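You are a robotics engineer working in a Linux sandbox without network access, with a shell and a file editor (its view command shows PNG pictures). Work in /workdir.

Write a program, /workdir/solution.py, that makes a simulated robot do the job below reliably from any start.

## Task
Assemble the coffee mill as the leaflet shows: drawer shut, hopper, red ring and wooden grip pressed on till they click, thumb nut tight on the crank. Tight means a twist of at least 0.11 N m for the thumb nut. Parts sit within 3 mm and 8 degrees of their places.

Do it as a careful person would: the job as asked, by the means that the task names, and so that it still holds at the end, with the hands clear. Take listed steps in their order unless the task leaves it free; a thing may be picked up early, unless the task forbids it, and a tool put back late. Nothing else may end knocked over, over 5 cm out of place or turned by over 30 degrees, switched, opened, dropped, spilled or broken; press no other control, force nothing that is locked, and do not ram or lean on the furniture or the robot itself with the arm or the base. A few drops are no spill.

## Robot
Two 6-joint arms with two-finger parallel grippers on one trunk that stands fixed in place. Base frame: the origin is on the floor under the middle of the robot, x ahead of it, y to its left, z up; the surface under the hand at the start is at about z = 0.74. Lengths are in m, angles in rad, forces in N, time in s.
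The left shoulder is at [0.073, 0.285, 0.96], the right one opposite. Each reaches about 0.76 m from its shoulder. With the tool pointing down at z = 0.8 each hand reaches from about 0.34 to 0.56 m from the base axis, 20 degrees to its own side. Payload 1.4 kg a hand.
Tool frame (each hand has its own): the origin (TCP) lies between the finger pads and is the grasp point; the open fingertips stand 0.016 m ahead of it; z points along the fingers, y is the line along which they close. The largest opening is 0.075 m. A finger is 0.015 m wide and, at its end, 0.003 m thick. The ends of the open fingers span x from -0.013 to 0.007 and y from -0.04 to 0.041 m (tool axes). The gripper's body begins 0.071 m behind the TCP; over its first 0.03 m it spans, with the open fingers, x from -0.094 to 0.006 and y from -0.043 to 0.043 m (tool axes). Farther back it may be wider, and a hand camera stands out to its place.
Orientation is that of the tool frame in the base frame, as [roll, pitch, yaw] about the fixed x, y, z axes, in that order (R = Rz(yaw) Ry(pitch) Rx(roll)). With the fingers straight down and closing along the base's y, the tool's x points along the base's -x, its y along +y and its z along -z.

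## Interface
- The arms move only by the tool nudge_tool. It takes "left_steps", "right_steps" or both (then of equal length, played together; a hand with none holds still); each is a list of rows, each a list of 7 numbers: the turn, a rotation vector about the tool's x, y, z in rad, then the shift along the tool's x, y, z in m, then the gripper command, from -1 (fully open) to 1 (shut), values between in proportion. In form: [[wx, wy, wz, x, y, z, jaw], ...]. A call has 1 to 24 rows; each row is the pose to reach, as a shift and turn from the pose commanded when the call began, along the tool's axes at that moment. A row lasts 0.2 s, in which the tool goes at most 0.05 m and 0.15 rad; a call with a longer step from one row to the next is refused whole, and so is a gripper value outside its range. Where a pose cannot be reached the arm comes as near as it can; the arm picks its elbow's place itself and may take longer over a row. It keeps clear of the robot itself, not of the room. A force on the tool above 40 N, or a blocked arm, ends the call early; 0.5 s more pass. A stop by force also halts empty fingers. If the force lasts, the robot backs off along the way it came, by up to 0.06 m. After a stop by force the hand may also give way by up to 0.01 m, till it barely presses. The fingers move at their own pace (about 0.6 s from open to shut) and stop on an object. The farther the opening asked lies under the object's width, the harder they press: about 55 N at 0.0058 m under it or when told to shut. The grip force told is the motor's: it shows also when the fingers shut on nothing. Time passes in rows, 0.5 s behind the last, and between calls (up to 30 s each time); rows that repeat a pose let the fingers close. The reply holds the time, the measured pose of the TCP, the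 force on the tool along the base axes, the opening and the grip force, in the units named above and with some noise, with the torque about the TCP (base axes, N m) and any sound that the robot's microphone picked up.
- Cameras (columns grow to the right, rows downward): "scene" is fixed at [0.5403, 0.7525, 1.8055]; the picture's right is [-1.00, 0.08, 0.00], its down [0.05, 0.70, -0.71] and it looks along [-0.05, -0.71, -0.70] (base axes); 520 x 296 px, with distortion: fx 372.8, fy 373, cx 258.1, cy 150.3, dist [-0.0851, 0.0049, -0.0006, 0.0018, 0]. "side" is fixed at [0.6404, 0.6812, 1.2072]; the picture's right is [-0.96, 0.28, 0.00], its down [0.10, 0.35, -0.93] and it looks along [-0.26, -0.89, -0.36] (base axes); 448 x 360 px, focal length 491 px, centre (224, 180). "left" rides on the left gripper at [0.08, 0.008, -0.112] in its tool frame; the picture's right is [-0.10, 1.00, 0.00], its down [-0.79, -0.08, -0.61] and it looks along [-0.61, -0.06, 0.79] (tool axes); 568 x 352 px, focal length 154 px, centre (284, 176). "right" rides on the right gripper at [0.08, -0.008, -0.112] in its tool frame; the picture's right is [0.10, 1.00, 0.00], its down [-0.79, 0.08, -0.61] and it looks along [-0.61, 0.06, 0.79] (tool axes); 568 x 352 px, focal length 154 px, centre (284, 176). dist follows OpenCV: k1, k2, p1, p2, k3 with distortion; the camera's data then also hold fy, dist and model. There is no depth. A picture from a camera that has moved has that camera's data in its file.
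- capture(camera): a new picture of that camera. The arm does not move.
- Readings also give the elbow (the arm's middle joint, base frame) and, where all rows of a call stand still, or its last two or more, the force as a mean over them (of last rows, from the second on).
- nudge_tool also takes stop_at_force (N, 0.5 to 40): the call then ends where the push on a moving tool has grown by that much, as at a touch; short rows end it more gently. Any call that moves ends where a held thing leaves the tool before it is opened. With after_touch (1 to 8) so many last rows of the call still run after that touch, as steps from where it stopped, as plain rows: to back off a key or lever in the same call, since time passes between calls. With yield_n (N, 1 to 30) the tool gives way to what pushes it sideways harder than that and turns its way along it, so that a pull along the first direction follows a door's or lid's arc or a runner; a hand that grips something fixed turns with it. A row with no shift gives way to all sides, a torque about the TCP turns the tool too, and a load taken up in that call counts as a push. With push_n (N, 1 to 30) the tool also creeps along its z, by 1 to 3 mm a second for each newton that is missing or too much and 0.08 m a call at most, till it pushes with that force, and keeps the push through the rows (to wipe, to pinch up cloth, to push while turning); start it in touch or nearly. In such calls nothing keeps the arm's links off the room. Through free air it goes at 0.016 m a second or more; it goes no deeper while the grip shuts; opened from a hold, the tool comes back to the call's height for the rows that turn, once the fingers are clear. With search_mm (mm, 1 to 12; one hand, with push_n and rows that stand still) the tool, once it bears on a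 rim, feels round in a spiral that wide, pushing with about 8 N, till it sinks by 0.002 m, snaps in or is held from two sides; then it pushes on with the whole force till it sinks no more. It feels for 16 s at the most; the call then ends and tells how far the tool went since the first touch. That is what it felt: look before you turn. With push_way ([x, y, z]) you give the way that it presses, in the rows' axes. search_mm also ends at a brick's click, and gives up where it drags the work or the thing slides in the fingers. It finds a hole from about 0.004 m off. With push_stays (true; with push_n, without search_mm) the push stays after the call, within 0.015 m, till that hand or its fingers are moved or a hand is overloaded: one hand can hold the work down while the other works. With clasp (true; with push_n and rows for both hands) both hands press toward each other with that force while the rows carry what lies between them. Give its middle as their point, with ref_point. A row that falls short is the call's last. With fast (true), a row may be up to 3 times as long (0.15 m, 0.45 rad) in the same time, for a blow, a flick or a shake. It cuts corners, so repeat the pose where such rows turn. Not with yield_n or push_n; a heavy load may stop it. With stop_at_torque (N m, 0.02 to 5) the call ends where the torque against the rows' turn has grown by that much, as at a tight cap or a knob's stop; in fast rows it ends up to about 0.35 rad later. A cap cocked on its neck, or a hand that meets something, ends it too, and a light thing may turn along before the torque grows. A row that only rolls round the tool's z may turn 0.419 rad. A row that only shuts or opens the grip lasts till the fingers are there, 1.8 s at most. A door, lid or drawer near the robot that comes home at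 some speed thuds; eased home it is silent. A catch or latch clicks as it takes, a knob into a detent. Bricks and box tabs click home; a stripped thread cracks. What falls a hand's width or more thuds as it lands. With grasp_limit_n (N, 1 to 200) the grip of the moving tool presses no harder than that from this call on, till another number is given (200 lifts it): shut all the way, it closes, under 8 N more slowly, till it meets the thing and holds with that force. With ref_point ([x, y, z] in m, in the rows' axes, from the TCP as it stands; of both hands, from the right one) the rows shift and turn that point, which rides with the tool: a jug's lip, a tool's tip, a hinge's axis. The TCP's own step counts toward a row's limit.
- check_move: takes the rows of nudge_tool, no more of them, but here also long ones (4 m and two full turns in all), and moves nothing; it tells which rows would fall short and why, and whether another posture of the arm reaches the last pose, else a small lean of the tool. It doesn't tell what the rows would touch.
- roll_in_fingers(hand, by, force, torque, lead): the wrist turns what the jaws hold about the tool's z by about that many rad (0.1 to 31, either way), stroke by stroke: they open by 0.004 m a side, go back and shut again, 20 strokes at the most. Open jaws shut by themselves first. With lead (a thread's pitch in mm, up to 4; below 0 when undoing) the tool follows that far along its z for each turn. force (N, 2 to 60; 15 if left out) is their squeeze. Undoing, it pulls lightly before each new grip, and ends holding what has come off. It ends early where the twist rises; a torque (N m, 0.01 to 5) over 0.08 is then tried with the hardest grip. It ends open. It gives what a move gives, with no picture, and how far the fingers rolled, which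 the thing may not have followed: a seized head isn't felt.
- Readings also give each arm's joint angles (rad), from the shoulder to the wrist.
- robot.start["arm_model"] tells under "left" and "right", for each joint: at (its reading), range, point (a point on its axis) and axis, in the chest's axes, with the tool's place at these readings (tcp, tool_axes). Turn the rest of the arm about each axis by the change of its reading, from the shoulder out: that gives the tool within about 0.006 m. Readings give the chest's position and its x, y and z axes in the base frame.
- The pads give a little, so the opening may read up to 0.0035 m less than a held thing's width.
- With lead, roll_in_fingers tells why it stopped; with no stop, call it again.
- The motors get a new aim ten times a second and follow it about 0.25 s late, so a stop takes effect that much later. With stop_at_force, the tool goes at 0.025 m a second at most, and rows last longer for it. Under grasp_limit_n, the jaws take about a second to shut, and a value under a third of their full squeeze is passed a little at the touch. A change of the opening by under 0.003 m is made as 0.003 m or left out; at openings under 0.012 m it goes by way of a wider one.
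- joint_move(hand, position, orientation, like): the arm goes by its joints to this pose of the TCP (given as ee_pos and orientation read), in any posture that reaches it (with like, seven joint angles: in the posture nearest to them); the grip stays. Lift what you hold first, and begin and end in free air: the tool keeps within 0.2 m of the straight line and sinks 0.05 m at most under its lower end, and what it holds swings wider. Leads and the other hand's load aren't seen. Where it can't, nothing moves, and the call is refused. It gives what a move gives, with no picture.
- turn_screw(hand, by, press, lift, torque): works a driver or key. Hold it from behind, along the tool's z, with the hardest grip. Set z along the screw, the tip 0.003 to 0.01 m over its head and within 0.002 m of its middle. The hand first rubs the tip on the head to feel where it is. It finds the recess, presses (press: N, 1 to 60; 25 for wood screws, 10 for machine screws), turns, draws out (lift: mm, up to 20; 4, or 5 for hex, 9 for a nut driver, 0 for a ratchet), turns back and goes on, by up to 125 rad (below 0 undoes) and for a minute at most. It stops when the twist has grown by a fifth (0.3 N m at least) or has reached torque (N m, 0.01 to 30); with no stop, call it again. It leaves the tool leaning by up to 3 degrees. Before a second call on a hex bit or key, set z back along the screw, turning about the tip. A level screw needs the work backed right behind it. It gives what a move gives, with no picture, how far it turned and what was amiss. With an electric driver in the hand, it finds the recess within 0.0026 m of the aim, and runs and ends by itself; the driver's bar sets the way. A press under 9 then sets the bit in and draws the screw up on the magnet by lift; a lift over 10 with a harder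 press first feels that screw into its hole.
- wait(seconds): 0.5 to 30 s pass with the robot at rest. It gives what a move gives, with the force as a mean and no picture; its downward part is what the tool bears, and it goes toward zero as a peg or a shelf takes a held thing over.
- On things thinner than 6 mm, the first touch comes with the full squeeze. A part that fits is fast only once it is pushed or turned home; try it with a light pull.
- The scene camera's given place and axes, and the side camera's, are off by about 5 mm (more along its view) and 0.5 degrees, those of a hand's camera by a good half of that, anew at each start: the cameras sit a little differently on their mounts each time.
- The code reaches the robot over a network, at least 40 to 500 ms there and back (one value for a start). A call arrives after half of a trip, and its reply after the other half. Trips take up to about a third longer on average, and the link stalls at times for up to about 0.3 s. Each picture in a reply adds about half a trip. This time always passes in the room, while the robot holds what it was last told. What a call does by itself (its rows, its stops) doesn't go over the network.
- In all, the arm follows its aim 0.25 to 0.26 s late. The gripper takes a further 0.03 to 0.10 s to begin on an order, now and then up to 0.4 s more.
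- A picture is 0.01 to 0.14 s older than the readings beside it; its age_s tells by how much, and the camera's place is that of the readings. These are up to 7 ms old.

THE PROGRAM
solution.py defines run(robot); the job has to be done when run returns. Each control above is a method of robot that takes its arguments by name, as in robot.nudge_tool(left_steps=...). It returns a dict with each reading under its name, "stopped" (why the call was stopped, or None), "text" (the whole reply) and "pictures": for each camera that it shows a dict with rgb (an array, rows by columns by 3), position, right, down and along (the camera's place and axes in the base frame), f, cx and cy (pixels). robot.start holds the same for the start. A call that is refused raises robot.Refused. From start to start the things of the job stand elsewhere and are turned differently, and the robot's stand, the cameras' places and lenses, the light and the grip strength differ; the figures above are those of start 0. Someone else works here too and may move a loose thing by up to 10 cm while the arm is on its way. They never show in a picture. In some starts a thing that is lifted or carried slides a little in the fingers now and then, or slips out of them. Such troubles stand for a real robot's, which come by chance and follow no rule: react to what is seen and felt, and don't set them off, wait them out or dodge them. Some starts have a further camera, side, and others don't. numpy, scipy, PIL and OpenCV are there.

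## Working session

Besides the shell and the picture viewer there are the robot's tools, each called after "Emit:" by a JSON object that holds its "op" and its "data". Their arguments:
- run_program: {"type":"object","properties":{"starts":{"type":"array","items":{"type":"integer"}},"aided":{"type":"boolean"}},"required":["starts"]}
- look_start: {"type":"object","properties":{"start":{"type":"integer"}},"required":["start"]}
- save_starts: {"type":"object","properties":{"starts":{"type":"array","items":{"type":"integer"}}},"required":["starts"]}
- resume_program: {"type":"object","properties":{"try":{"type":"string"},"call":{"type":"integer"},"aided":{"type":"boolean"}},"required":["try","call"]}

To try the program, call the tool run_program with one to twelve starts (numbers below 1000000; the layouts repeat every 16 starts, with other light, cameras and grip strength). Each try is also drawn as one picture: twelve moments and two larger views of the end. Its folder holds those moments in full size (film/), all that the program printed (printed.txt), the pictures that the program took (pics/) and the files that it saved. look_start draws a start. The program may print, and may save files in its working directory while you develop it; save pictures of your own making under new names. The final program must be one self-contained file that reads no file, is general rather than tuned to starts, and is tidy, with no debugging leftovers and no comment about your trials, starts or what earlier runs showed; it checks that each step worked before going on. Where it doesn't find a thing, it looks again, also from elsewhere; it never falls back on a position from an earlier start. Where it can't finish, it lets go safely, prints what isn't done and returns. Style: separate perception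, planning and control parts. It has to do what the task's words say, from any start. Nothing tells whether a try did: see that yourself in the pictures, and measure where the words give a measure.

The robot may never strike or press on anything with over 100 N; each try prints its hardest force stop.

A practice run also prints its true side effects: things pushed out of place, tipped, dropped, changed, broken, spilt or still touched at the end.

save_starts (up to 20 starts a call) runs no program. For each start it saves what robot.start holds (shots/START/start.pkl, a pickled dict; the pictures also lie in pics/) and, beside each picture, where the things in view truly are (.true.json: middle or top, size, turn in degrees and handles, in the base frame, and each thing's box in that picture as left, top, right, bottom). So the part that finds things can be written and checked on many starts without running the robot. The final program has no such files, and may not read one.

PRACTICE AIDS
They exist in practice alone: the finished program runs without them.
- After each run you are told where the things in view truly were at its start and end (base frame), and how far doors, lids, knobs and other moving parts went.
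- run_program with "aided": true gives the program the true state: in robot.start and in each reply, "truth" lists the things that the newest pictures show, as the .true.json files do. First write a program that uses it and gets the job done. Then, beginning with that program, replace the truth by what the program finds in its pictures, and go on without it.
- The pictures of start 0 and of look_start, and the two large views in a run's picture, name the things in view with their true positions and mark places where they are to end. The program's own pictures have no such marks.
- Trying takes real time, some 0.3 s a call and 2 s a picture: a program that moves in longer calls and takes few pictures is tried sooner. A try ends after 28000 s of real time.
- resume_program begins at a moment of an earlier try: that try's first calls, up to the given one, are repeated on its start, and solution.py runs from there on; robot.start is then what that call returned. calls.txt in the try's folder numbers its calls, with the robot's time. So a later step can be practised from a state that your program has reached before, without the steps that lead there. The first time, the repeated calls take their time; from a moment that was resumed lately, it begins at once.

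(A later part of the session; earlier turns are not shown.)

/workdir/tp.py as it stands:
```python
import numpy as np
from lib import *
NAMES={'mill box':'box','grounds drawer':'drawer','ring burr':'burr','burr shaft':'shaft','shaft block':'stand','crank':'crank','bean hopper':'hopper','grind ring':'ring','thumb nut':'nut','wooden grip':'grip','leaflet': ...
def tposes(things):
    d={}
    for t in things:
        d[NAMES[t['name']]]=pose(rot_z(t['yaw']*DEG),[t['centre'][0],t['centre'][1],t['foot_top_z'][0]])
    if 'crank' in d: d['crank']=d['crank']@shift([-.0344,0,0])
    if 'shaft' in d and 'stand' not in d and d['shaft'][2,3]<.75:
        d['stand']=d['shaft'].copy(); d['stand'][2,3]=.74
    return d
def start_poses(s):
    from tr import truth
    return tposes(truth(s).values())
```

```bash
cd /workdir && cat src/e_planning.py
```

```text
# ======================================================================================
# Planning: grasps
# ======================================================================================

# Where a part may be held (mm, degrees). The fingertips go up to `bite` beyond the point and stay above
# `floor`. The part can be fitted to the mill if the tool's tilt is under `fitting_tilt`, else only carried.
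# With `rim`, the hand is rolled a quarter turn and pinches the near side of a rim of that radius.
# Fingers that close ASKEW on flat sides turn the part into line with them.
# SIDEWAYS and OVERTURNED tilts are for toppled parts.
TILTS, SIDEWAYS, OVERTURNED = np.r_[-66:42:6, 42:54:2, 54:67:3], np.r_[-140:-66:6, 72:147:6], np.r_[132:235:6]
Grip = namedtuple("Grip", "point floor headings width opening cost fitting_tilt bite tilts rim",
                  defaults=(0, 14, TILTS, 0))
ALL_ROUND = np.arange(0, 360, 15)
ALONG_X, ALONG_Y, ASKEW = (0, 180), (90, 270), (15, 30, 150, 165, 195, 210, 330, 345)
ABOUT_X, NEAR_X, NEAR_Y = (ALL_ROUND[np.abs(wrap(ALL_ROUND - way, 180)) < span]
                           for way, span in ((0, 20), (0, 65), (90, 65)))
GRIPS = {
    "box": [Grip((0, 0, 91), 86, NEAR_X, 54.8, 75, 0)],
    "drawer": [*(Grip((x, -35.2, 33), 22, ALONG_X, 11.6, 30, 0, 40) for x in (-17, 17)),
               *(Grip((x, y, 34), 18, ALONG_Y, 4, 26, cost) for x in (-30, 30) for y, cost in ((5, 0.3), (48, 0.8))),
               *(Grip((x, 57.5, 34), 18, ALONG_X, 4, 26, 0.7) for x in (-15, 15)),
               *(Grip((x, -36.9, 43), 41.2, ways, 8.2, 34, 2) for x in (-31, 31) for ways in (ALONG_X, ASKEW))],
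    "burr": [Grip((0, 0, 16.5), 12, NEAR_X, 37.6, 58, 0, 55), Grip((0, 0, 17.5), 12, ALL_ROUND, 37.6, 58, 1, 0, 4),
             Grip((0, 0, 12), 0, NEAR_X, 37.6, 58, 2, 0, 4, SIDEWAYS),
             Grip((0, 0, 5), -99, ALONG_Y, 51.2, 66, 2, 0, 4, SIDEWAYS),
             Grip((0, 0, 8), -99, NEAR_X, 37.6, 58, 2, 0, 4, OVERTURNED)],
    "shaft": [Grip((0, 0, 84), 60, ALL_ROUND, 8, 32, 0, 65),
              *(Grip((0, 0, z), -99, ALONG_X, 8, 24, 0.5, 70, 4.5, np.r_[TILTS, SIDEWAYS]) for z in (58, 72)),
              Grip((0, 0, 62), -99, (-10, 10, 170, 190), 8, 20, 1.5, 0, 4, np.r_[TILTS, SIDEWAYS])],
    "hopper": [Grip((0, 0, 55), 42, ALONG_X, 17.4, 38, 0, 35), Grip((0, 0, 55), 42, ASKEW, 17.4, 38, 0.5),
               Grip((-21, 0, 55), 46, (0,), 9.4, 28, 1), Grip((21, 0, 55), 46, (180,), 9.4, 28, 1),
               Grip((0, 0, 48.5), 30, NEAR_Y, 4, 26, 2, 0, 11, np.arange(30, 53, 3), 42.3)],
    "ring": [Grip((0, 0, 7), 2, ALL_ROUND, 29, 50, 0, 35, 10), Grip((0, 0, 10), 2, ALL_ROUND, 29, 50, 1, 0, 4),
             Grip((0, 0, 7), -99, ABOUT_X, 29, 44, 1.5, 0, 4, SIDEWAYS)],
    "crank": [Grip((0, 0, 6), 2, ALONG_X, 18.6, 40, 0.3, 40), Grip((20, 0, 7), 2, ALONG_X, 11.4, 34, 0, 40),
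              Grip((35, 0, 7), 2, ASKEW, 11.4, 38, 0.6), Grip((35, 0, 6.1), -99, NEAR_Y, 4.9, 18, 2, 0, 3, [90], 1),
              Grip((42, 0, 6), -99, ALONG_X, 11.4, 34, 2, 0, 4, OVERTURNED)],
    "nut": [Grip((0, 0, 7), 2.5, ALL_ROUND, 23.4, 44, 0, 1, 9), Grip((0, 0, 9), 2.5, ALL_ROUND, 23.4, 44, 1, 0, 4),
            Grip((0, 0, 7), -99, ABOUT_X, 23.4, 38, 1.5, 0, 4, SIDEWAYS),
            Grip((0, 0, 6), -99, ALL_ROUND, 23.4, 38, 1.5, 0, 4, OVERTURNED)],
    "grip": [Grip((0, 0, 26), 14, ALL_ROUND, 29.8, 50, 0, 35, 11), Grip((0, 0, 26), 14, ALL_ROUND, 29.8, 50, 1, 0, 5),
             Grip((0, 0, 26), -99, ABOUT_X, 29.8, 44, 1.5, 0, 5, SIDEWAYS)],
}
Grasp = namedtuple("Grasp", "approach tool width opening cost fits")

# The outermost corners of one half of the shut hand, and the part of the opening by which each moves out.
HAND_CORNERS = np.array([*((x * MM, y * MM, z * MM, 0.5) for z, *xs, _, y in FINGER_SECTIONS[::4] for x in xs),
                         (-0.1, 0.05, -0.062, 0), (0.006, 0.05, -0.062, 0), (0.113, 0.025, -0.11, 0)])


def grasps_of(name):
    """Tool poses in the part's frame, before and after the fingers close, at which the open hand clears the part."""
    found = []
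    for grip in GRIPS[name]:
        heading, tilt, roll = np.multiply(grid(grip.headings, grip.tilts, [-90, 90] if grip.rim else [0]), DEG)
        depth = grip.point[2] - grip.floor - 5.5 * np.abs(np.sin(tilt))
        overlap = np.clip(depth / np.maximum(np.cos(tilt), 0.1), 4, grip.bite)
        lift = np.maximum(overlap * np.cos(tilt) - depth, 0)
        R = tool_axes(0 * tilt, tilt) @ rot_z(roll)
        hand = pose(R, (np.outer(lift, UP) - (16 - overlap)[:, None] * R[..., 2] - [grip.rim, 0, 0]) * MM)
        approach, tool = (pose(rot_z(turn), np.array(grip.point) * MM) @ hand
                          for turn in (heading, heading - wrap(heading, np.pi) * (grip.headings is ASKEW)))
        cost = grip.cost + 20 * (tilt - tilt.min()) ** 2 * (grip.rim > 0)
        found.append([approach, tool, *np.outer([grip.width * MM, grip.opening * MM], np.ones(len(R))), cost,
                      np.abs(tilt) < grip.fitting_tilt * DEG])
    grasps = Grasp(*map(np.concatenate, zip(*found)))
    clear = gaps(hand_shapes(grasps.approach, grasps.opening), [(SHAPES[name], np.eye(4))], 3 * MM) > 1.4 * MM
    return Grasp(*(a[clear] for a in grasps))


# ======================================================================================
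# Planning: transfers, paths and viewpoints
# ======================================================================================

class Setback(Exception):
    """A step didn't go as planned."""


class NoWay(Setback):
    """No plan was found, or the arm couldn't follow it."""


Transfer = namedtuple("Transfer", "cost hand grasp goal")
LEAST_ROOM, TRAVEL_GAP, ARM_GAP, HOLD_GAP = 0.09, 30 * MM, 15 * MM, 5 * MM
LIFT, RAKE_WAY, NEARLY_SHUT, DEAD_END = 40 * MM, 70 * MM, 4 * MM, 10.0
REST = np.array([-0.1, 0.0, 1.7, 1.15, np.pi / 2, 0.0])
BACK_OFF = shift([0, 0, -40 * MM])
DRAWER_MOUTH = shift(np.array([0, -135, 11]) * MM)
BOX_ROOM, DRAWER_ROOM = Shape(block(78, 78, (-9, 99), TABLE)), Shape(block(54, (-205, 0), (-9, 99), TABLE))


def rooms_against(name):
    """The spaces round the box that this thing has to stay out of."""
    return [BOX_ROOM] if name == "drawer" else [BOX_ROOM, DRAWER_ROOM]


def raised(T, height):
    return shift(np.multiply.outer(height, UP)) @ T


def within_limits(q, room=LEAST_ROOM):
    return np.clip(q, JOINT_LOW + room, JOINT_HIGH - room)


def joint_line(hand, start, end, step):
    """Joint vectors after `start` up to `end`, between which no part of the hand goes much over `step`."""
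    T = forward(hand, np.linspace(start, end, 9))
    way = norm(np.diff(apply(T, np.array([[0, 0, 0], [0.1, 0, -0.13], [-0.1, 0, -0.1]])), axis=0)).max() * 8
    return np.linspace(start, end, int(way / step) + 2)[1:]


class Planner:
    """Chooses how to move, from what the world is believed to be."""

    def __init__(self, world):
        self.world = world
        self.random = np.random.default_rng(0)
        self.grasps = {name: grasps_of(name) for name in GRIPS}
        self.ways_barred = Counter()

    def clearance(self, hand, q, opening, without=(), load=None, other_parked=False, keep_clear=()):
        """For a stack of joint readings: how near the arm and its load come to anything."""
        world = self.world
        moving = world.arm_shapes(hand, q, opening)[:-1]
        if load:
            moving.append((SHAPES[load], moving[2][1] @ inv(world.tool(hand)) @ world.pose(load)))
        fixed = world.thing_bodies([*without, *(world.group(load) if load else [])]) + [(TRUNK, np.eye(4)), *keep_clear]
        other = world.arm_shapes(OTHER[hand], REST, FULL_OPENING) if other_parked else world.arm_bodies(OTHER[hand])
        spare = ARM_GAP if other_parked else 0
        gap = np.minimum(gaps(moving, fixed, TRAVEL_GAP), gaps(moving, other, TRAVEL_GAP + spare) - spare)
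        heights = [(T[:, 2, :3] @ shape.corners.T).min(1) + T[:, 2, 3] - TABLE_Z for shape, T in moving]
        return np.min([gap, *heights[2 if without else 0:]], axis=0)

    def reach_costs(self, name, hand, tools, rise, steepness=1.0):
        """For tool poses by place and grasp: how awkward it is for the arm to hold the part there and `rise` above."""
        grasps = self.grasps[name]
        q, above = (self.world.joints_for(hand, T) for T in (tools, raised(tools, rise)))
        room = np.minimum(joint_room(q), joint_room(above))
        tilt = np.arctan2(-tools[..., 2, 0], -tools[..., 2, 2])
        cost = 2 * steepness * (tilt - 0.2) ** 2 + 0.15 * q[..., 5] ** 2 + 4 * np.maximum(0.25 - room, 0) + grasps.cost
        along_x, along_y, along_z, height = np.moveaxis(tools[..., 2, :], -1, 0)
        slopes = np.stack([along_x, -np.abs(along_y), along_z, -np.abs(along_y) * grasps.opening], -1)
        over_table = height + (slopes @ HAND_CORNERS.T).min(-1) > TABLE_Z + 0.7 * MM
        return np.where((room > LEAST_ROOM) & over_table, cost, np.inf)

    def crowding_costs(self, name, hand, tools, rise, costs, touching=()):
        """Adds to these costs for how near the hand comes to other things."""
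        costs, ignored = costs.copy(), [*self.world.group(name), *touching]
        place, grasp = np.nonzero(np.isfinite(costs))
        if len(place):
            tools, opening = tools[place, grasp], self.grasps[name].opening[grasp]
            _, first, same = np.unique(tools.reshape(-1, 16).round(4) + 0.0, True, True, axis=0)
            gap = np.min([self.clearance(hand, self.world.joints_for(hand, raised(tools[first], height)),
                                         opening[first], ignored, other_parked=True)
                          for height in (0, rise)], axis=0)
            costs[place, grasp] += np.where(gap > HOLD_GAP, 2 * (1 - gap / TRAVEL_GAP) ** 3, np.inf)[same.ravel()]
        return costs

    def holding(self, name, places):
        return places[:, None] @ self.grasps[name].tool

    def fitting_costs(self, name, places, rise, touching=(), hands=HANDS):
        tools, costs = self.holding(name, places), {}
        for hand in HANDS:
            reach = np.where(self.grasps[name].fits & (hand in hands),
                             self.reach_costs(name, hand, tools, rise, 3), np.inf)
            costs[hand] = self.crowding_costs(name, hand, tools, rise, reach, touching)
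        return costs

    def pick_costs(self, name):
        """By hand and grasp. For a part that is held already, only the present grasp counts."""
        world, grasps, holder = self.world, self.grasps[name], self.world.holder(name)
        if holder:
            miss = (np.abs((world.pose(name) @ grasps.tool - world.tool(holder)) * [1, 1, 1, 50]).sum((1, 2))
                    + 0.3 * grasps.cost)
            return {hand: np.where((miss == miss.min()) & (hand == holder), 0, np.inf)[None] for hand in HANDS}
        tools = (world.pose(name) @ grasps.approach)[None]
        return {hand: self.crowding_costs(name, hand, tools, LIFT, self.reach_costs(name, hand, tools, LIFT, 0.3))
                + self.ways_barred[name, hand] for hand in HANDS}

    def discourage(self, name, grasp):
        """Makes a grasp that has failed, and its neighbours, dearer."""
        grasps = self.grasps[name]
        grasps.cost[np.abs((grasps.approach - grasp.approach) * [1, 1, 1, 30]).max((1, 2)) < 0.15] += 1

    def best_of(self, name, goals, costs):
        """The cheapest transfer from tables of costs by hand, goal and grasp."""
        hand = min(costs, key=lambda h: costs[h].min())
        goal, grasp = np.unravel_index(costs[hand].argmin(), costs[hand].shape)
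        return Transfer(costs[hand].min(), hand, Grasp(*(a[grasp] for a in self.grasps[name])), goals[goal])

    def transfer(self, name, goals, goal_costs):
        """The best way to take the part straight to one of the goals."""
        pick = self.pick_costs(name)
        return self.best_of(name, goals, {hand: pick[hand] + goal_costs[hand] for hand in HANDS})

    def free_spots(self, name, rest, keep_clear):
        """Places on the table with room for the part in this resting pose, and their costs."""
        world, shape = self.world, SHAPES[name]
        x, y, yaw = grid(np.arange(0.24, 0.56, 0.03), np.arange(-0.54, 0.55, 0.03), ALL_ROUND[::2] * DEG)
        spots = pose(rot_z(yaw), np.c_[x, y, np.full(len(x), TABLE_Z)])[self.random.permutation(len(x))[:1200]]
        margin = (80 if lean_of(rest) > 0.1 else 30) * MM
        spots = spots[world.on_table(apply(spots @ rest, shape.corners + margin * unit(shape.corners - shape.middle)))]
        gap = gaps([(shape, spots @ rest)], [*world.thing_bodies([name]), *keep_clear], 60 * MM)
        spots, gap = spots[gap > 30 * MM][:160], gap[gap > 30 * MM][:160]
        if not len(spots):
            raise NoWay("no free spot for the " + name)
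        return spots, 20 * (60 * MM - gap) + 1.5 * norm(spots[:, :3, 3] - world.pose(name)[:3, 3])

    def by_way_of(self, name, drops, rests, extra, onward):
        """The best transfer to one of the `drops`; its cost includes taking the part on from where it then rests."""
        pick, some = self.pick_costs(name), np.arange(len(drops))
        for closely in (False, True):
            leave, take = {}, {}
            for hand, (costs, places) in itertools.product(HANDS, ((leave, drops), (take, rests))):
                tools = self.holding(name, places[some])
                costs[hand] = (self.reach_costs(name, hand, tools, LIFT, 0.5)
                               + (pick if costs is leave else onward)[hand])
                if closely:
                    costs[hand] = self.crowding_costs(name, hand, tools, LIFT, costs[hand])
            later = np.min([take[hand].min(1) for hand in HANDS], axis=0)
            later = np.minimum(later, DEAD_END + 10 * norm(rests[some, :2, 3] - BETWEEN_ARMS)) + extra[some]
            totals = {hand: leave[hand] + later[:, None] for hand in HANDS}
            if not closely:
                some = np.min([cost.min(1) for cost in totals.values()], axis=0).argsort()[:12]
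        return self.best_of(name, drops[some], totals)

    def stopover(self, name, goal_costs=None, keep_clear=()):
        """The best way to a free spot of the table. A toppled part is set on its edge, from where it tips back."""
        place, plans = self.world.pose(name), []
        rest, spin = RESTS[name][1] if name == "shaft" else nearest_rest(name, lean_of(place)), spin_of(place)
        tipped = nearest_rest(name, rest.tipping).lean
        onward = {hand: goal_costs[hand].min(0) if goal_costs and not tipped else 0 for hand in HANDS}
        if name != "shaft":
            spots, extra = self.free_spots(name, resting(name), keep_clear)
            spins = self.random.choice(ALL_ROUND, len(spots)) * DEG if rest.lean == np.pi else spin
            drops = spots @ resting(name, rest.tipping, spins)
            plans.append(self.by_way_of(name, drops, spots @ resting(name, tipped, spins), extra, onward))
            onward = {hand: 5 + self.reach_costs(name, hand, self.holding(name, drops[:60]), LIFT, 0.5).min(0)
                      for hand in HANDS if rest.lean}
        if onward:
            lying = resting(name, rest.lean, spin)
            spots, extra = self.free_spots(name, lying, keep_clear)
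            plans.append(self.by_way_of(name, spots @ lying, spots @ lying, extra + len(plans), onward))
        return min(plans, key=lambda plan: plan.cost)

    def rake(self, name):
        """The hand, and two tool poses, for drawing a thing away with shut fingers from where it can't be gripped."""
        world, shape, place, plans = self.world, SHAPES[name], self.world.pose(name), []
        middle, top = apply(place, shape.middle)[:2], apply(place, shape.corners)[:, 2].max() - TABLE_Z
        for hand in HANDS:
            heading, tilt, roll, beyond, height = grid(
                bearing(hand, middle) + ALL_ROUND[::2] * DEG, np.arange(0, 67, 11) * DEG, np.array([-90, 0, 90]) * DEG,
                np.arange(-shape.radius, shape.radius + 0.025, 4 * MM), np.linspace(0.25, 1, 7) * top + 3 * MM)
            away, R = rot_z(heading)[..., 0], tool_axes(heading, tilt) @ rot_z(roll)
            start = pose(R, [*middle, TABLE_Z] + beyond[:, None] * away + np.outer(height, UP) - 16 * MM * R[..., 2])

            def touches(tools):
                return gaps(hand_shapes(tools, 0.0), [(shape, place)], MM) < MM

            some = np.flatnonzero(joint_room(world.joints_for(hand, start)) > LEAST_ROOM)
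            some = some[world.on_table(np.r_[middle, 0] - 2 * RAKE_WAY * away[some, None])]
            some = some[~(touches(start[some]) | touches(raised(start[some], LIFT / 2)))]
            some = some[touches(shift(-6 * MM * away[some] - 2 * MM * UP) @ start[some])]
            drawn = shift(-RAKE_WAY * away[some])
            hindered = gaps([(shape, shift(-part * RAKE_WAY * away[some]) @ place) for part in (0.3, 0.6, 1)],
                            world.thing_bodies([name]), 20 * MM).clip(0)
            cost = (height[some] / top + 0.3 * tilt[some] ** 2 - 100 * hindered
                    + 10 * np.abs(norm((drawn @ place)[:, :2, 3] - ARM_BASE[hand][:2]) - 0.38))
            best = cost.argsort()[:200]
            start, end = start[some[best]], drawn[best] @ start[some[best]]
            if len(best):
                cost = cost[best] + self.ease(hand, [raised(start, LIFT), start, end, raised(end, LIFT)], 0.0, [name])
                plans.append((cost.min(), hand, start[cost.argmin()], end[cost.argmin()]))
        if not any(np.isfinite(plan[0]) for plan in plans):
            raise NoWay("the %s is out of reach" % name)
        return min(plans, key=lambda plan: plan[0])[1:]

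    def site(self):
        """Where to stand the box so that both hands reach it from above, and what lies in the way there."""
        world = self.world
        x, y, yaw = grid([0.3, 0.32, 0.34, 0.36], np.arange(-3, 4) * 0.025, ALL_ROUND * DEG)
        sites = pose(rot_z(yaw), np.c_[x, y, np.full(len(x), TABLE_Z)])
        sites = sites[world.on_table(apply(sites, SHAPES["box"].corners)) & ((sites @ DRAWER_MOUTH)[:, 0, 3] > 0.26)]
        reach = np.sort([norm(sites[:, :2, 3] - ARM_BASE[hand][:2]) for hand in HANDS], axis=0)
        in_way = {name: gaps([(room, sites) for room in rooms_against(name)],
                             [(SHAPES[name], world.pose(name))], MM) <= 0
                  for name in SHAPES if name in world.known - {"box"}}
        extra = (60 * np.maximum(reach[0] - 0.38, 0) + 15 * np.maximum(reach[1] - 0.385, 0)
                 + sum(np.where(blocks, 1 if name in GRIPS else np.inf, 0) for name, blocks in in_way.items()))
        pick, tools = self.pick_costs("box"), self.holding("box", sites)
        costs = {hand: pick[hand] + self.reach_costs("box", hand, tools, LIFT, 0) + extra[:, None] for hand in HANDS}
        best = np.min(list(costs.values()), axis=(0, 2)).argsort()[:30]
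        drawer = np.min(list(self.fitting_costs("drawer", sites[best] @ DRAWER_MOUTH, LIFT, GRIPS).values()),
                        axis=(0, 2))
        plan = self.best_of("box", sites[best], {hand: costs[hand][best] + drawer[:, None] for hand in HANDS})
        index = np.abs(sites - plan.goal).sum((1, 2)).argmin()
        return plan, [name for name in in_way if in_way[name][index]]

    def path(self, hand, goal, load=None):
        """Joint waypoints to the goal that keep well clear of everything."""
        start, opening = self.world.links[hand].q, self.world.opening[hand]
        ends = np.array([start, goal])
        tips = forward(hand, ends)
        end_gaps = self.clearance(hand, ends, opening, load=load)
        nodes = [start, goal]
        for q, T in zip(ends, tips):
            inward = -rot_z(bearing(hand, T[:3, 3]))[:, 0]
            nodes += [within_limits(inverse(hand, shift(up * UP + back * inward) @ T), 0.12)
                      for up, back in ((.03, 0), (.06, 0), (.1, 0), (.15, 0), (.22, 0),
                                       (.03, .07), (.1, .1), (.22, .1))]
            nodes += [np.r_[q[0], REST[1:]], np.r_[q[0], REST[1:] - [0.1, 0.2, 0, 0, 0]]]
        nodes = np.array(nodes)
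        places = forward(hand, nodes)[:, :3, 3]
        lengths = norm(places[:, None] - places) + 0.1 * norm(nodes[:, None] - nodes) + 0.01

        def is_free(i, j, margin):
            q = joint_line(hand, nodes[i], nodes[j], 15 * MM)
            ways = norm(forward(hand, q)[:, None, :3, 3] - tips[:, :3, 3])
            needed = np.minimum((end_gaps - 0.3 * np.abs(end_gaps) - MM + 0.25 * ways).min(1), margin)
            return (self.clearance(hand, q, opening, load=load) >= needed).all()

        for margin in (0.95 * TRAVEL_GAP, 0.5 * TRAVEL_GAP):
            edges, checked = lengths.copy(), {}
            while True:
                came_from = dijkstra(edges, indices=1, return_predecessors=True)[1]
                if came_from[0] < 0:
                    break
                route = [0]
                while route[-1] != 1:
                    route.append(came_from[route[-1]])
                for i, j in zip(route, route[1:]):
                    if (i, j) not in checked:
                        checked[i, j] = is_free(i, j, margin)
                    if not checked[i, j]:
                        edges[i, j] = edges[j, i] = 0
                        break
                else:
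                    return nodes[route[1:]]
        raise NoWay("no free path for the %s arm" % hand)

    def viewpoint(self, hand, target, names, slope, across=None, keep_clear=()):
        """Joints from which the hand's camera sees `target` from about `slope` above, crosswise to `across`."""
        world = self.world
        toward = bearing(hand, target)
        azimuth, rise, distance, aside, tilt = grid(toward + np.arange(-80, 81, 20) * DEG,
                                                    slope + np.arange(-1, 3) * 0.2,
                                                    [.15, .18, .22, .27, .34, .45], np.arange(-40, 41, 20) * DEG,
                                                    np.arange(10, 75, 12) * DEG)
        sight = tool_axes(azimuth, np.pi / 2 - rise)[..., 2]
        R, eye = tool_axes(azimuth + aside, tilt), target - distance[:, None] * sight
        tools = pose(R, eye - R @ world.mounts[hand][:3, 3])
        q = world.joints_for(hand, tools)
        x, y, z = (sight[:, None] @ R @ world.mounts[hand][:3, :3])[:, 0].T
        cost = distance * (6 + 4 * z) + 1.5 * np.abs(rise - slope) + 0.1 * norm(q - REST)
        if across is not None:
            cost += 1.5 * np.cos(azimuth - across) ** 2
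        usable = np.flatnonzero((joint_room(q) > 0.15) & (np.abs(x) < 1.1 * z) & (y > -0.7 * z) & (y < 0.5 * z))
        usable = usable[cost[usable].argsort()]
        marks = target + 14 * MM * np.r_[np.eye(3), -np.eye(3)[:2]]
        others = world.thing_bodies(names) + world.arm_bodies(OTHER[hand])[2:]
        for batch in batches(usable, 60):
            for k in batch[self.clearance(hand, q[batch], FULL_OPENING, keep_clear=keep_clear) >= TRAVEL_GAP]:
                depth = cast(others + hand_shapes(tools[k], FULL_OPENING)[:3], eye[k], unit(marks - eye[k]))[0]
                if (depth > norm(marks - eye[k])).all():
                    return q[k]
        raise NoWay("no viewpoint for the %s camera" % hand)

    def ease(self, hand, tools, opening, touching, keep_clear=()):
        """For stacks of tool poses that the hand goes through in turn: the cost of their tightness."""
        q = self.world.joints_for(hand, np.array(tools))
        room, gap = joint_room(q).min(0), np.zeros(q.shape[1])
        if (room > LEAST_ROOM).any():
            gap[room > LEAST_ROOM] = np.min([
                self.clearance(hand, row[room > LEAST_ROOM], opening, touching, None, True, keep_clear)
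                for row in q], axis=0)
        return np.where(gap > HOLD_GAP, 10 * np.maximum(0.16 - room, 0) + 100 * np.maximum(12 * MM - gap, 0), np.inf)

    def backstop(self, hand, centre):
        """The tool pose at which the flat, shut fingers lie across the circle that the crank's pin runs on, or None."""
        direction, tilt = grid(-SIDE[hand] * np.arange(0, 121, 15) * DEG, np.arange(62, 79, 4) * DEG)
        R = tool_axes(direction + np.pi - SIDE[hand] * 20 * DEG, tilt) @ rot_z(SIDE[hand] * np.pi / 2)
        tools = pose(R, centre + CRANK_LENGTH * MM * rot_z(direction)[..., 0]) @ shift([0, 0, 4 * MM])
        cost = (self.ease(hand, [tools, raised(tools, LIFT), tools @ BACK_OFF], NEARLY_SHUT, ["nut", "crank"])
                - 0.5 * tilt)
        return tools[cost.argmin()] if np.isfinite(cost.min()) else None

    def pinch(self, hand, middle, opening, keep_clear):
        """The tool pose at which the flat fingers close on the crank's end from above and from below."""
        inward = np.arctan2(*(self.world.pose("crank")[:3, 3] - middle)[1::-1])
        aside, tilt, roll = np.multiply(grid(np.arange(-75, 76, 15), np.arange(62, 81, 3), [-90, 90]), DEG)
        tools = pose(tool_axes(inward + aside, tilt) @ rot_z(roll), middle) @ shift([4 * MM, 0, -MM])
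        cost = self.ease(hand, [tools, tools @ BACK_OFF], opening, ["grip", "crank"], keep_clear)
        if np.isinf(cost.min()):
            raise NoWay("the crank's end is out of reach")
        return tools[(cost + 10 * (tilt - 76 * DEG) ** 2 + 0.3 * aside ** 2).argmin()]

    def reaches_over(self, hand, point):
        return joint_room(self.world.joints_for(hand, pose(tool_axes(bearing(hand, point), 0.0), point))) > LEAST_ROOM

    def poke(self, box, point):
        """The hand, and its axes, that best pushes along the box's y at this point with the flat of its fingers."""
        heading, tilt = grid(yaw_of(box) + np.array([0, np.pi]), np.arange(-24, 37, 6) * DEG)
        R = tool_axes(heading, tilt)
        tools = [pose(R, point + box[:3, :3] @ way) for way in ((0, -HOLD_GAP, 0), (0, -0.065, 0), (0, -0.065, 0.05))]
        costs = {hand: self.ease(hand, tools, 0.0, ["drawer"]) + tilt ** 2
                 + 0.2 * norm(self.world.joints_for(hand, tools[2]) - self.world.links[hand].q) for hand in HANDS}
        hand = min(HANDS, key=lambda h: costs[h].min())
        if np.isinf(costs[hand].min()):
            raise NoWay("the drawer's knob is out of reach")
        return hand, R[costs[hand].argmin()]
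```

```bash
cd /workdir && cat src/g_handling.py
```

```text
# ======================================================================================
# Control: handling things
# ======================================================================================

Hold = namedtuple("Hold", "name arm grasp")
SURVEY = np.array([(-0.35, 0.1, 1.5, 1.0, 1.8, -0.4), (0.2, 0.25, 1.35, 0.9, 1.2, 0.5),
                   (0.6, -0.1, 1.8, 0.85, 1.57, 0), (0.85, 0.15, 1.55, 1.3, 1.57, -0.3)])
WIGGLE_PERIODS, WIGGLE_PHASES = np.array([6, 6, 5, 9, 11, 12]), np.array([np.pi / 2, 0, 0, 0, 0, 0])


def is_displaced(name, T, before):
    step = difference(T, before)
    spun = 0 if name in ROUND else norm(step[3:])
    return norm(step[:3]) > 12 * MM or max(spun, norm(T[:3, 2] - before[:3, 2])) > 15 * DEG


class Handler:
    """Finds things, picks them up, brings them into line and lets them go."""

    def __init__(self, robot):
        self.world = World(robot.start)
        self.lookout, self.planner = Lookout(robot, self.world), Planner(self.world)
        self.arms = {}
        for hand in HANDS:
            self.arms[hand] = Arm(robot, self.world, hand, self.arms)
        self.first_views = [View(name, picture, robot.start) for name, picture in robot.start["pictures"].items()]
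        self.held = None

    def look(self, *cameras):
        """Follows the things. If one seems gone, looks with all cameras, and goes on only if it is still there."""
        world, lookout = self.world, self.lookout
        places = {name: world.pose(name) for name in world.loose() if name in world.known}
        views = lookout.look(*cameras)
        if doubted := [name for name in places if name not in world.known]:
            more = views + lookout.shoot(*(name for name in world.cameras if name not in cameras))
            lookout.review(more)
            lookout.locate(more, PLAIN)
            for name in doubted:
                if name not in world.known or is_displaced(name, world.pose(name), places[name]):
                    raise Setback("the %s isn't where it was" % name)
        return views

    def travel(self, arm, q, opening=None):
        if opening is not None and abs(arm.opening - opening) > 2 * MM:
            arm.open_to(opening)
        load = self.held.name if self.held and self.held.arm is arm else None
        arm.follow(self.planner.path(arm.hand, q, load), (22 if load else 36) * MM)

    def park(self, arm):
        if np.abs(arm.q - REST).max() > 0.1:
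            try:
                self.travel(arm, REST)
            except NoWay:
                self.travel(self.arms[OTHER[arm.hand]], REST)
                self.travel(arm, REST)

    def free_arms(self):
        return [arm for arm in self.arms.values() if not self.held or self.held.arm is not arm]

    def survey(self):
        """Pictures of the whole table from all sides."""
        lookout, views = self.lookout, []
        for arm in self.arms.values():
            self.park(arm)
        for arm in self.free_arms():
            arm.set_jaw(FULL_OPENING)
            for k in np.flatnonzero(self.planner.clearance(arm.hand, SURVEY, FULL_OPENING) >= TRAVEL_GAP):
                self.travel(arm, SURVEY[k])
                views += lookout.shoot(arm.hand, *([] if k % 3 else ["scene"]))
            self.park(arm)
        return sorted(self.glance() + views, key=lambda view: view.camera != "scene")

    def take_stock(self):
        self.lookout.take_stock(self.survey() + self.first_views)

    def find_missing(self):
        """Looks from where the hands are, then from near where the thing last was, then all over the table."""
        world, lookout, views = self.world, self.lookout, []
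        for source, least in ((self.glance, PLAIN), (self.peer, LIKELY), (self.survey, LIKELY),
                              *[(list, POSSIBLE)] * 3):
            if lost := world.missing():
                views += source()
                lookout.review(views)
                lookout.locate(views, least)
                for name in lost:
                    if name in TOPPLED and name in world.known:
                        views += self.inspect(name)

    def glance(self):
        return self.lookout.shoot(*self.lookout.fixed_cameras, *HANDS)

    def inspect(self, name):
        """A close look from two sides, to tell whether a part is there and how it lies."""
        middle, views = apply(self.world.pose(name), SHAPES[name].middle), []
        arm = min(self.free_arms(), key=lambda arm: norm(middle - ARM_BASE[arm.hand]))
        with contextlib.suppress(NoWay):
            self.park(self.arms[OTHER[arm.hand]])
            for across in bearing(arm.hand, middle) + np.array([-45, 45]) * DEG:
                self.travel(arm, self.planner.viewpoint(arm.hand, middle, [name], 0.6, across), FULL_OPENING)
                views += self.lookout.shoot(arm.hand)
        if views:
            self.lookout.reconsider(name, views)
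        return views

    def peer(self):
        name, views = self.world.missing()[0], []
        spot = np.r_[self.world.pose(name)[:2, 3], TABLE_Z + 20 * MM]
        anywhere_near = [(Shape(drum(170, (0, 130), TABLE)), shift(spot))]
        for arm in self.free_arms():
            with contextlib.suppress(NoWay):
                self.travel(arm, self.planner.viewpoint(arm.hand, spot, [], 0.9, keep_clear=anywhere_near))
                views += self.lookout.shoot(arm.hand)
                self.park(arm)
        return views + self.lookout.shoot(*self.lookout.fixed_cameras)

    def write_off(self, name):
        """The thing is loose from now on, and has to be found anew."""
        self.world.put(name, self.world.pose(name), np.ones(6))
        self.world.forget(name)

    def recover(self):
        """After a setback: a dropped part written off, the hands up and out of touch."""
        if self.held:
            name, arm, grasp = self.held
            arm.bear(arm.load)
            if arm.opening < max(grasp.width / 4, 1.2 * MM):
                self.write_off(name)
                self.held, arm.load = None, 0.0
        for arm in sorted(self.arms.values(), key=lambda arm: -arm.tool[2, 3]):
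            if np.abs(arm.q - REST).max() > 0.1:
                if arm in self.free_arms() and arm.jaw > 0.99:
                    arm.open_to(arm.opening + 20 * MM)
                with contextlib.suppress(NoWay):
                    self.rise(arm)
        for arm in self.free_arms():
            if arm.jaw > -1:
                arm.open_to(FULL_OPENING)

    def rise(self, arm):
        if abs(arm.tool[2, 1]) > 0.85 and arm in self.free_arms():
            arm.slide(arm.tool @ BACK_OFF)
        tools = raised(arm.tool, np.arange(0, 0.111, 0.01))
        q = arm.joints_for(tools)
        gap = gaps(self.world.arm_shapes(arm.hand, q, arm.opening), self.world.arm_bodies(OTHER[arm.hand]), TRAVEL_GAP)
        usable = (joint_room(q) > LEAST_ROOM) & (tools[:, 2, 3] < TABLE_Z + 0.28) & (gap > min(gap[0] - MM, ARM_GAP))
        arm.slide(tools[np.cumprod(usable[1:]).sum()])

    def tool_for(self, T):
        """The tool pose that brings the held thing to T."""
        return T @ inv(self.world.pose(self.held.name)) @ self.held.arm.tool

    def reach_for(self, name, arm, grasp):
        """Brings the open fingers round the part, looking on the way."""
        world, place = self.world, self.world.pose(name)
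        self.travel(arm, arm.joints_for(raised(place @ grasp.approach, LIFT)), grasp.opening)
        for height, tolerance, tries in ((LIFT, 2 * MM, 1), (0, MM, 4)):
            world.loosen(name, spread(1, 0, 0, 0.5))
            views = self.look(arm.hand)
            self.lookout.mend_spin(name, views if height else [], 3.5)
            if self.lookout.matches.get(name, 1) < HARDLY_SEEN:
                self.write_off(name)
            if name not in world.known or is_displaced(name, world.pose(name), place):
                raise Setback("the %s isn't as it was" % name)
            arm.settle(raised(world.pose(name) @ grasp.approach, height), tolerance, tries)
            if height:
                arm.slide(raised(world.pose(name) @ grasp.approach, 3 * MM))

    def pick(self, name, plan):
        world, arm, grasp = self.world, self.arms[plan.hand], plan.grasp
        self.park(self.arms[OTHER[arm.hand]])
        if self.held:
            return
        try:
            self.reach_for(name, arm, grasp)
        except NoWay:
            self.planner.ways_barred[name, arm.hand] += 1 + self.planner.ways_barred[name, arm.hand]
            self.planner.discourage(name, grasp)
            raise
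        arm.open_to(0, GENTLE_SQUEEZE if name in ROUND + TWO_ENDED and grasp.width > 15 * MM else FULL_SQUEEZE)
        if not max(grasp.width - 4.5 * MM, 0.8 * MM) < arm.opening < grasp.width + 5 * MM:
            world.loosen(name, spread(4, 0, 0, 8))
            self.planner.discourage(name, grasp)
            if name in TOPPLED and name in world.loose():
                self.write_off(name)
            raise Setback("the fingers didn't get the %s" % name)
        world.put(name, world.pose(name) @ grasp.approach @ inv(grasp.tool), spread(1.3, 1, 1, 3),
                  world.tools[arm.hand])
        self.held, top = Hold(name, arm, grasp), raised(arm.tool, LIFT)
        arm.bear(sum(WEIGHT[part] for part in world.group(name)))
        arm.slide(top)
        arm.settle(top, 3 * MM, 2)
        self.check_hold()

    def check_hold(self, *more_cameras):
        name, arm, grasp = self.held
        if arm.opening < max(grasp.width / 4, 0.8 * MM):
            raise Setback("the %s has slipped out" % name)
        self.world.loosen(name, spread(0.3, 0.3, 0.3, 0.3))
        return self.look(arm.hand, *more_cameras)

    def let_sink(self):
        """Lets the held part sink into its seat where the fingers can't follow, and takes it again."""
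        name, arm, grasp = self.held
        arm.bear(0)
        arm.open_to(grasp.opening)
        arm.open_to(0)
        arm.bear(WEIGHT[name])
        self.world.loosen(name, spread(1, 4, 1, 2))
        self.check_hold(OTHER[arm.hand])

    def carry(self, T):
        self.travel(self.held.arm, self.held.arm.joints_for(self.tool_for(T)))

    def set_down(self, goal):
        name, arm, _ = self.held
        self.carry(raised(goal, LIFT))
        self.check_hold()
        arm.settle(self.tool_for(raised(goal, LIFT)), 3 * MM, 2)
        arm.slide(self.tool_for(raised(goal, 6 * MM)))
        arm.slide(self.tool_for(raised(goal, -2 * MM)), 2 * MM)
        arm.bear(0)
        self.release(settled(name, self.world.pose(name)), spread(2 + 3 * (lean_of(goal) > 0), 0.1, 0.02, 2))
        if abs(nearest_rest(name, lean_of(goal)).lean - lean_of(goal)) > DEG:
            self.write_off(name)
        self.look(arm.hand)

    def release(self, place, sigma, on=None, rise=LIFT):
        name, arm, grasp = self.held
        self.world.put(name, place, sigma, self.world.things.get(on))
        self.held = None
        arm.open_to(grasp.opening)
        arm.slide(raised(arm.tool, rise))

    def rake(self, name):
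        hand, start, end = self.planner.rake(name)
        arm, place = self.arms[hand], self.world.pose(name)
        self.park(self.arms[OTHER[hand]])
        self.travel(arm, arm.joints_for(raised(start, LIFT)), 0)
        self.look(hand)
        mended = shift((self.world.pose(name) - place)[:3, 3])
        arm.slide(mended @ start, 4 * MM)
        arm.settle(mended @ start, 2 * MM, 2)
        self.write_off(name)
        arm.slide(mended @ end, 4 * MM, -UP)
        arm.slide(raised(end, LIFT))

    def move(self, name, plan):
        if not np.isfinite(plan.cost):
            if name in self.world.loose() and not self.held:
                self.rake(name)
            raise NoWay("no grasp for the %s where it was" % name)
        self.pick(name, plan)
        self.set_down(plan.goal)
        self.find_missing()
        if name not in self.world.known:
            raise Setback("the %s is lost" % name)

    def put_away(self):
        """Frees the hand that holds something. An upright shaft goes back into its stand."""
        name, arm, _ = self.held
        plan = self.planner.stopover(name)
        if name != "shaft" or np.isfinite(plan.cost):
            return self.move(name, plan)

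        def place(height):
            return raised(self.world.pose("stand") @ SHAFT_IN_STAND, height) @ pose(rot_z(turn))

        turn = (bearing(arm.hand, self.world.pose("stand")[:3, 3]) - bearing(arm.hand, arm.tool[:3, 3])
                + yaw_of(self.world.pose(name)) - yaw_of(self.world.pose("stand")))
        self.carry(place(LIFT))
        self.align(functools.partial(place, 25 * MM), MM)
        self.insert(place, MM, -UP, np.array([2 * MM, 2 * MM, 0, 0, 0, 0]))
        arm.bear(0)
        self.release(place(0), spread(0.5, 0.3, 0.7, 3), "stand")

    def fetch(self, name, goals, rise, touching=(), hands=HANDS):
        """Takes the part so that it can be fitted at one of the goals, by way of the table if need be; tells which."""
        world, planner = self.world, self.planner
        for _ in range(6):
            costs = planner.fitting_costs(name, goals, rise, touching, hands)
            plan = planner.transfer(name, goals, costs)
            if plan.cost > (20 if name == "shaft" else 1.5):
                detour = planner.stopover(name, costs, [(BOX_ROOM, world.pose("box"))])
                if not detour.cost + 0.5 >= plan.cost or np.isinf(plan.cost):
                    self.move(name, detour)
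                    continue
            self.pick(name, plan)
            return np.abs(goals - plan.goal).sum((1, 2)).argmin()
        raise NoWay("no grasp by which the %s can be fitted" % name)

    def watch(self, point, names, places):
        """Brings the free hand's camera to see `point` from the side, clear of the held part's coming places."""
        world, arm = self.world, self.held.arm
        other, sight = self.arms[OTHER[arm.hand]], point - world.cameras[arm.hand].pose[:3, 3]
        taken = [piece for T in places for piece in world.arm_shapes(arm.hand, arm.joints_for(self.tool_for(T)), 0.05)]
        other.set_jaw(FULL_OPENING)
        with contextlib.suppress(NoWay):
            self.travel(other, self.planner.viewpoint(other.hand, point, names, 0.3, np.arctan2(*sight[1::-1]), taken))

    def align(self, target, tolerance, *more_cameras):
        """Looks and corrects till the held part is at target()."""
        arm = self.held.arm
        if arm.squeeze < FULL_SQUEEZE:
            arm.open_to(0)
        for _ in range(4):
            views = self.check_hold(*more_cameras)
            if arm.miss(self.tool_for(target())) < 1.3 * tolerance:
                break
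            arm.settle(self.tool_for(target()), tolerance, 5)
        return views

    def insert(self, place, end, force, swing, pivot=(0, 0, 0)):
        """Moves the held part along place(distance to go) as far as `end`; tells what is left to go.

        Where it sticks, it is pushed with `force` and wiggled about the pivot by growing multiples of `swing`.
        """
        name, arm, _ = self.held
        way, pivot = unit(place(0)[:3, 3] - place(10 * MM)[:3, 3]), shift(pivot)
        rows, effort = np.arange(1, ROWS_PER_CALL + 1)[:, None], 0
        wiggle = (np.sin(2 * np.pi * rows / WIGGLE_PERIODS + WIGGLE_PHASES)
                  * np.abs(np.sin(np.pi * rows / len(rows))) ** 0.5)

        def to_go():
            return (place(0)[:3, 3] - self.world.pose(name)[:3, 3]) @ way

        for _ in range(30):
            left = to_go()
            if left < end + (2 * MM if effort > 1 else 0) or effort > 4:
                break
            if effort:
                poses = [place(left) @ twisted(pivot, step) @ inv(pivot) for step in effort * wiggle * swing]
                q = arm.joints_for(self.tool_for(np.array(poses)))
                arm.play(arm.aims_for(q) + arm.strain(q, force))
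            else:
                distances = np.linspace(left, max(left - 12 * MM, end - 3 * MM), 9)[1:]
                arm.play(arm.leading_aims([self.tool_for(place(distance)) for distance in distances]))
            effort = effort + 1 if left - to_go() < (2 if effort else 6) * MM else 0
        return to_go()
```

```bash
cd /workdir && cat t38.py && cat exp/x9.py && cat exp/dbg.py | head -120 && cat s.sh o.sh
```

```text
import pickle,sys,time,numpy as np
from lib import *
from tp import start_poses
np.set_printoptions(precision=0,suppress=True)
def world_of(n):
    w=World(pickle.load(open(f'shots/{n}/start.pkl','rb')))
    for nm,T in start_poses(n).items():
        if nm in SHAPES: w.put(nm,T,spread(1,1,1,1))
    try:
        d=pickle.load(open(f'v/world{n+16}.pkl','rb')); w.table=d['table']; w.fixtures=[Body(LEAFLET,T,None) for T in d['fix']]
    except Exception: pass
    return w
def show(p,w,name):
    c=p.pick_costs(name); h=min(c,key=lambda h:c[h].min()); g=p.grasps[name]; k=c[h].argmin(); o='grasp %.1f w%.0f'%(c[h].min(),g.width[k]*1e3)
    try:
        hand,a,b=p.rake(name); l=inv(w.pose(name))@a
        o+=' | rake %s tilt %.0f roll %.0f tip %s way %s room %.2f'%(hand,np.degrees(np.arccos(-a[2,2])),np.degrees(np.arcsin(a[2,1])),apply(l,[0,0,.016])*1e3,(b-a)[:2,3]*1e3,joint_room(w.joints_for(hand,a)))
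    except NoWay as e: o+=' | '+str(e)
    return o
def at(name,x,y,yaw): return pose(rot_z(yaw*DEG),[x,y,TABLE_Z])@resting(name)
if __name__=='__main__':
    w=world_of(7); p=Planner(w); w.put('box',at('box',.308,-.043,135),spread(1,1,1,1))
    for x,y,yaw in [(.769,-.125,-127),(.818,-.156,164),(.767,-.165,-127),(.764,-.183,-127)]+[(.76,-.125,a) for a in range(0,360,30)]:
        w.put('drawer',at('drawer',x,y,yaw),spread(1,1,1,1)); t=time.time(); print(x,y,yaw,show(p,w,'drawer'),'%.1fs'%(time.time()-t))

STOP_AT="fit the burr"
hook(Planner,"rake",after=lambda s,r,n: say("RAKE",r[0],"tilt %.0f"%np.degrees(np.arccos(-r[1][2,2])),apply(inv(s.world.pose(n))@r[1],[0,0,.016])*1e3,versus(n)))
hook(Handler,"rake",after=lambda s,r,n: say("raked",Spy.truth[n]["centre"],Spy.truth[n]["yaw"]))


# ---------------------------------------------------------------- development shim
import pickle, builtins, time, traceback, copy
np.set_printoptions(precision=1, suppress=True, linewidth=200)
NAMES={'mill box':'box','grounds drawer':'drawer','ring burr':'burr','burr shaft':'shaft','shaft block':'stand','crank':'crank','bean hopper':'hopper','grind ring':'ring','thumb nut':'nut','wooden grip':'grip','leaflet':'leaflet'}
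PER={'stand':90,'hopper':180,'burr':180,'ring':1,'nut':1,'grip':1,'shaft':90}
_out=[]
def say(*a):
    if not _out: _out.append(open('out.txt','w'))
    builtins.print('%3d'%len(Spy.log),*a,file=_out[0],flush=True)
def print(*a): say('PRINT',*a)
def extra_text(r):
    return ' / '.join(l for l in r['text'].split('\n') if not l.startswith(('time','left_','right_','chest','taken','left joints allow','right joints allow')))
class Abort(BaseException): pass
class Spy:
    t0=None; limit=1300
    log=[]; truth={}; world=None; handler=None
    def __init__(s,robot):
        Spy.t0=time.time()
        try:
            import signal
            def stop(*a): raise Abort('alarm')
            signal.signal(signal.SIGALRM,stop); signal.alarm(4800)
        except Exception as e: say('no alarm',e)
        s.robot=robot; s.start=robot.start; s.Refused=robot.Refused; s.note(robot.start)
    def note(s,r):
        for t in r.get('truth') or []: Spy.truth[NAMES.get(t['name'],t['name'])]=t
    def __getattr__(s,name):
        def call(**k):
            if len(Spy.log)>Spy.limit or time.time()-Spy.t0>4500: raise Abort('budget')
            r=getattr(s.robot,name)(**k); s.note(r)
            e={a:b for a,b in r.items() if a!='pictures'}
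            e['pictures']={c:{**p,'rgb':cv2.imencode('.png',p['rgb'])[1]} for c,p in (r.get('pictures') or {}).items()}
            Spy.log.append(dict(call=name,args=k,reply=e,world=snapshot() if name=='capture' else None))
            if extra_text(r): say('   >>',extra_text(r)[:300])
            return r
        return call
    def dump(s):
        say('wall %.0f cpu %.0f'%(time.time()-Spy.t0,time.process_time()))
        w=Spy.world
        pickle.dump(dict(start=dict(s.start),log=Spy.log,table=np.packbits(w.table),fix=[b.pose for b in w.fixtures],marks=MARKS),open('log.pkl','wb'))
MARKS={}
def snapshot():
    w=Spy.world
    return None if w is None else dict(frames=[(None if f.parent is None else w.frames.index(f.parent),f.value) for f in w.frames],cov=w.cov.copy(),known=set(w.known),q={h:w.links[h].q for h in HANDS},opening=dict(w.opening))
def versus(name):
    world=Spy.world
    if name not in Spy.truth: return name
    t=Spy.truth[name]; T=world.pose(name); c=apply(T,SHAPES[name].middle)
    return '%s e-t %s yaw %.0f tilt %.0f/%s foot %.0f'%(name,(c-t['centre'])*1e3,wrap(yaw_of(T)-t['yaw']*DEG,PER.get(name,360)*DEG)/DEG,lean_of(T)/DEG,t['tilt'],(t['foot_top_z'][0]-TABLE_Z)*1e3)
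def describe(name,p):
    T=p.goal@p.grasp.tool
    return f"{name} {p.hand} cost {p.cost:.1f} tilt {np.degrees(np.arctan2(-T[2,0],-T[2,2])):.0f} width {p.grasp.width*1e3:.0f} from {Spy.world.pose(name)[:2,3]*1e3} goal {p.goal[:3,3]*1e3} yaw {np.degrees(yaw_of(p.goal)):.0f}"
def hook(cls,method,before=None,after=None):
    f=getattr(cls,method)
    def g(s,*a,**k):
        if before: before(s,*a)
        r=f(s,*a,**k)
        if after: after(s,r,*a)
        return r
    setattr(cls,method,g)
def tru():
    t=Spy.truth
    if 'nut' not in t or 'shaft' not in t: return ''
    return 'nutz %.0f c %.0f s-c %.0f n-s %.0f tilt %s box %s %s'%(t['nut']['foot_top_z'][0]*1e3-740,t['crank']['yaw'],wrap(t['shaft']['yaw']-t['crank']['yaw'],90),wrap(t['nut']['yaw']-t['shaft']['yaw'],360),t['crank']['tilt'],t['box']['centre'][:2],t['box']['yaw'])
def verdict():
    t=Spy.truth
    if len(t)<9: return ''
    b=t['box']; R=rot_z(b['yaw']*DEG); o=[]
    for n in ('drawer','burr','shaft','hopper','ring','crank','nut','grip'):
        p=(np.array(t[n]['centre'])-b['centre'])@R*1e3
        o.append('%s %.0f,%.0f,%.0f/%.0f/%s'%(n[:2],p[0],p[1],t[n]['foot_top_z'][0]*1e3-740,wrap(t[n]['yaw']-b['yaw'],PER.get(n,360)),t[n]['tilt']))
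    return ' '.join(o)
def _init(s,r,*a): Spy.world=s.world; Spy.handler=s
hook(Handler,'__init__',after=_init)
def _look(s,r,*c):
    bad=' '.join('%s %.2f'%(k,v) for k,v in s.matches.items() if v<.55)
    if bad: say('  look',*c,bad)
hook(Lookout,'look',after=_look)
hook(Lookout,'try_find',after=lambda s,r,n,v,f: say('  find','%.2f col %.2f'%(r,f.score),len(v),versus(n)) if f.score and (len(Spy.log)>45 or r<.7) else None)
_sc=[]
hook(Finder,'outline_scores',after=lambda s,r,n,v,p: len(p)==1 and _sc.append('%d:%d'%(round(lean_of(p[0])/DEG),r[0])))
hook(Lookout,'reconsider',before=lambda *a: _sc.clear(),after=lambda s,r,n,v: say('  flip [%s]'%' '.join(_sc),versus(n)))
hook(Lookout,'take_stock',after=lambda s,r,v: say('STOCK missing',s.world.missing(),len(s.world.fixtures),'box yaw',versus('box')))
hook(Handler,'pick',before=lambda s,n,p: say('PICK',describe(n,p)),after=lambda s,r,n,p: say('  lifted w %.1f'%(s.held.arm.opening*1e3),versus(n)))
hook(Handler,'align',after=lambda s,r,target,*a: say('  aligned',difference(s.world.pose(s.held.name),target())[:3]*1e3,versus(s.held.name),versus('box')[:26]))
hook(Handler,'insert',after=lambda s,r,*a: say('  inserted left %.1f'%(r*1e3),versus(s.held.name)))
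hook(Handler,'let_sink',after=lambda s,r: say('  SUNK',versus(s.held.name)))
hook(Assembly,'check_seated',after=lambda s,r,n: say('SEATED',versus(n),'match %.2f'%s.handler.lookout.matches.get(n,-1),s.offset(n,'box',0)*1e3))
hook(Assembly,'shut_drawer',after=lambda s,r: say('SHUT',versus('drawer'),s.offset('drawer','box',DRAWER_HOME)*1e3))
hook(Wrench,'twist',after=lambda s,r: say('    twist %.3f Mz %.2f'%(0,r),tru(),'oz %.1f F %.0f'%((s.other.tool[2,3]-s.hub()[2])*1e3,s.world.readings[s.other.hand+'_wrist_force'][2])))
hook(Wrench,'find_crank',after=lambda s,r,*a: say('    crank %.1f'%(yaw_of(s.world.pose('crank'))/DEG),tru(),versus('crank')))
for m in ('catch_crank','run_down','tighten','let_go_of_crank','pinch','turn_crank','take_crank','look_for_crank'): hook(Wrench,m,after=lambda s,r,*a,m=m: say(' ',m,*((s.arm.hand,'w %.1f'%(s.other.opening*1e3)) if hasattr(s,'arm') else ()),tru()))
_attempt=attempt
def attempt(handler,name,*a):
    MARKS[name]=dict(snapshot(),call=len(Spy.log),arms={h:(a.aim,a.droop,a.jaw) for h,a in handler.arms.items()})
    if name==STOP_AT: raise Abort('stop at')
    return _attempt(handler,name,*a)
STOP_AT=None
_run=run
def run(robot):
    spy=Spy(robot)
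    try: _run(spy)
    except BaseException: say(traceback.format_exc())
    say('VERDICT',verdict()); spy.dump()
#!/bin/bash
for d in runs/$1; do echo "== $d"; grep "PRINT\|>>\|VERDICT\|run_down\|tighten [lr]\|pinch\|centre_sq\|turn_crank\|look_for\|wall\|Error\|DROPPED\|RAKE\|raked${2:+\\|$2}" $d/out.txt | grep -v 'heard: snap\|>> stopped' | sed 's/  */ /g; s/PRINT //; s/Setback in trying to/!!/; s/box \[.*//; s/; the commanded.*//' | uniq -f1 | cut -c1-${W:-200}; done
#!/bin/bash
# o.sh RUNGLOB [from-call] [to-call]: compact out.txt ; X=regex to drop
for d in runs/$1; do echo "== $d"; grep -v '^    [a-z~^]\|^  File\|Traceback' $d/out.txt | grep -v "${X:-^$}" | awk -v a=${2:-0} -v b=${3:-99999} '($1+0>=a && $1+0<=b) || $1+0==0' | sed 's/  */ /g; s/ e-t / /g; s/\[ /[/g; s/ \]/]/g; s/PRINT //; s/Setback with/!!/' | uniq | cut -c1-${W:-150}; done
```

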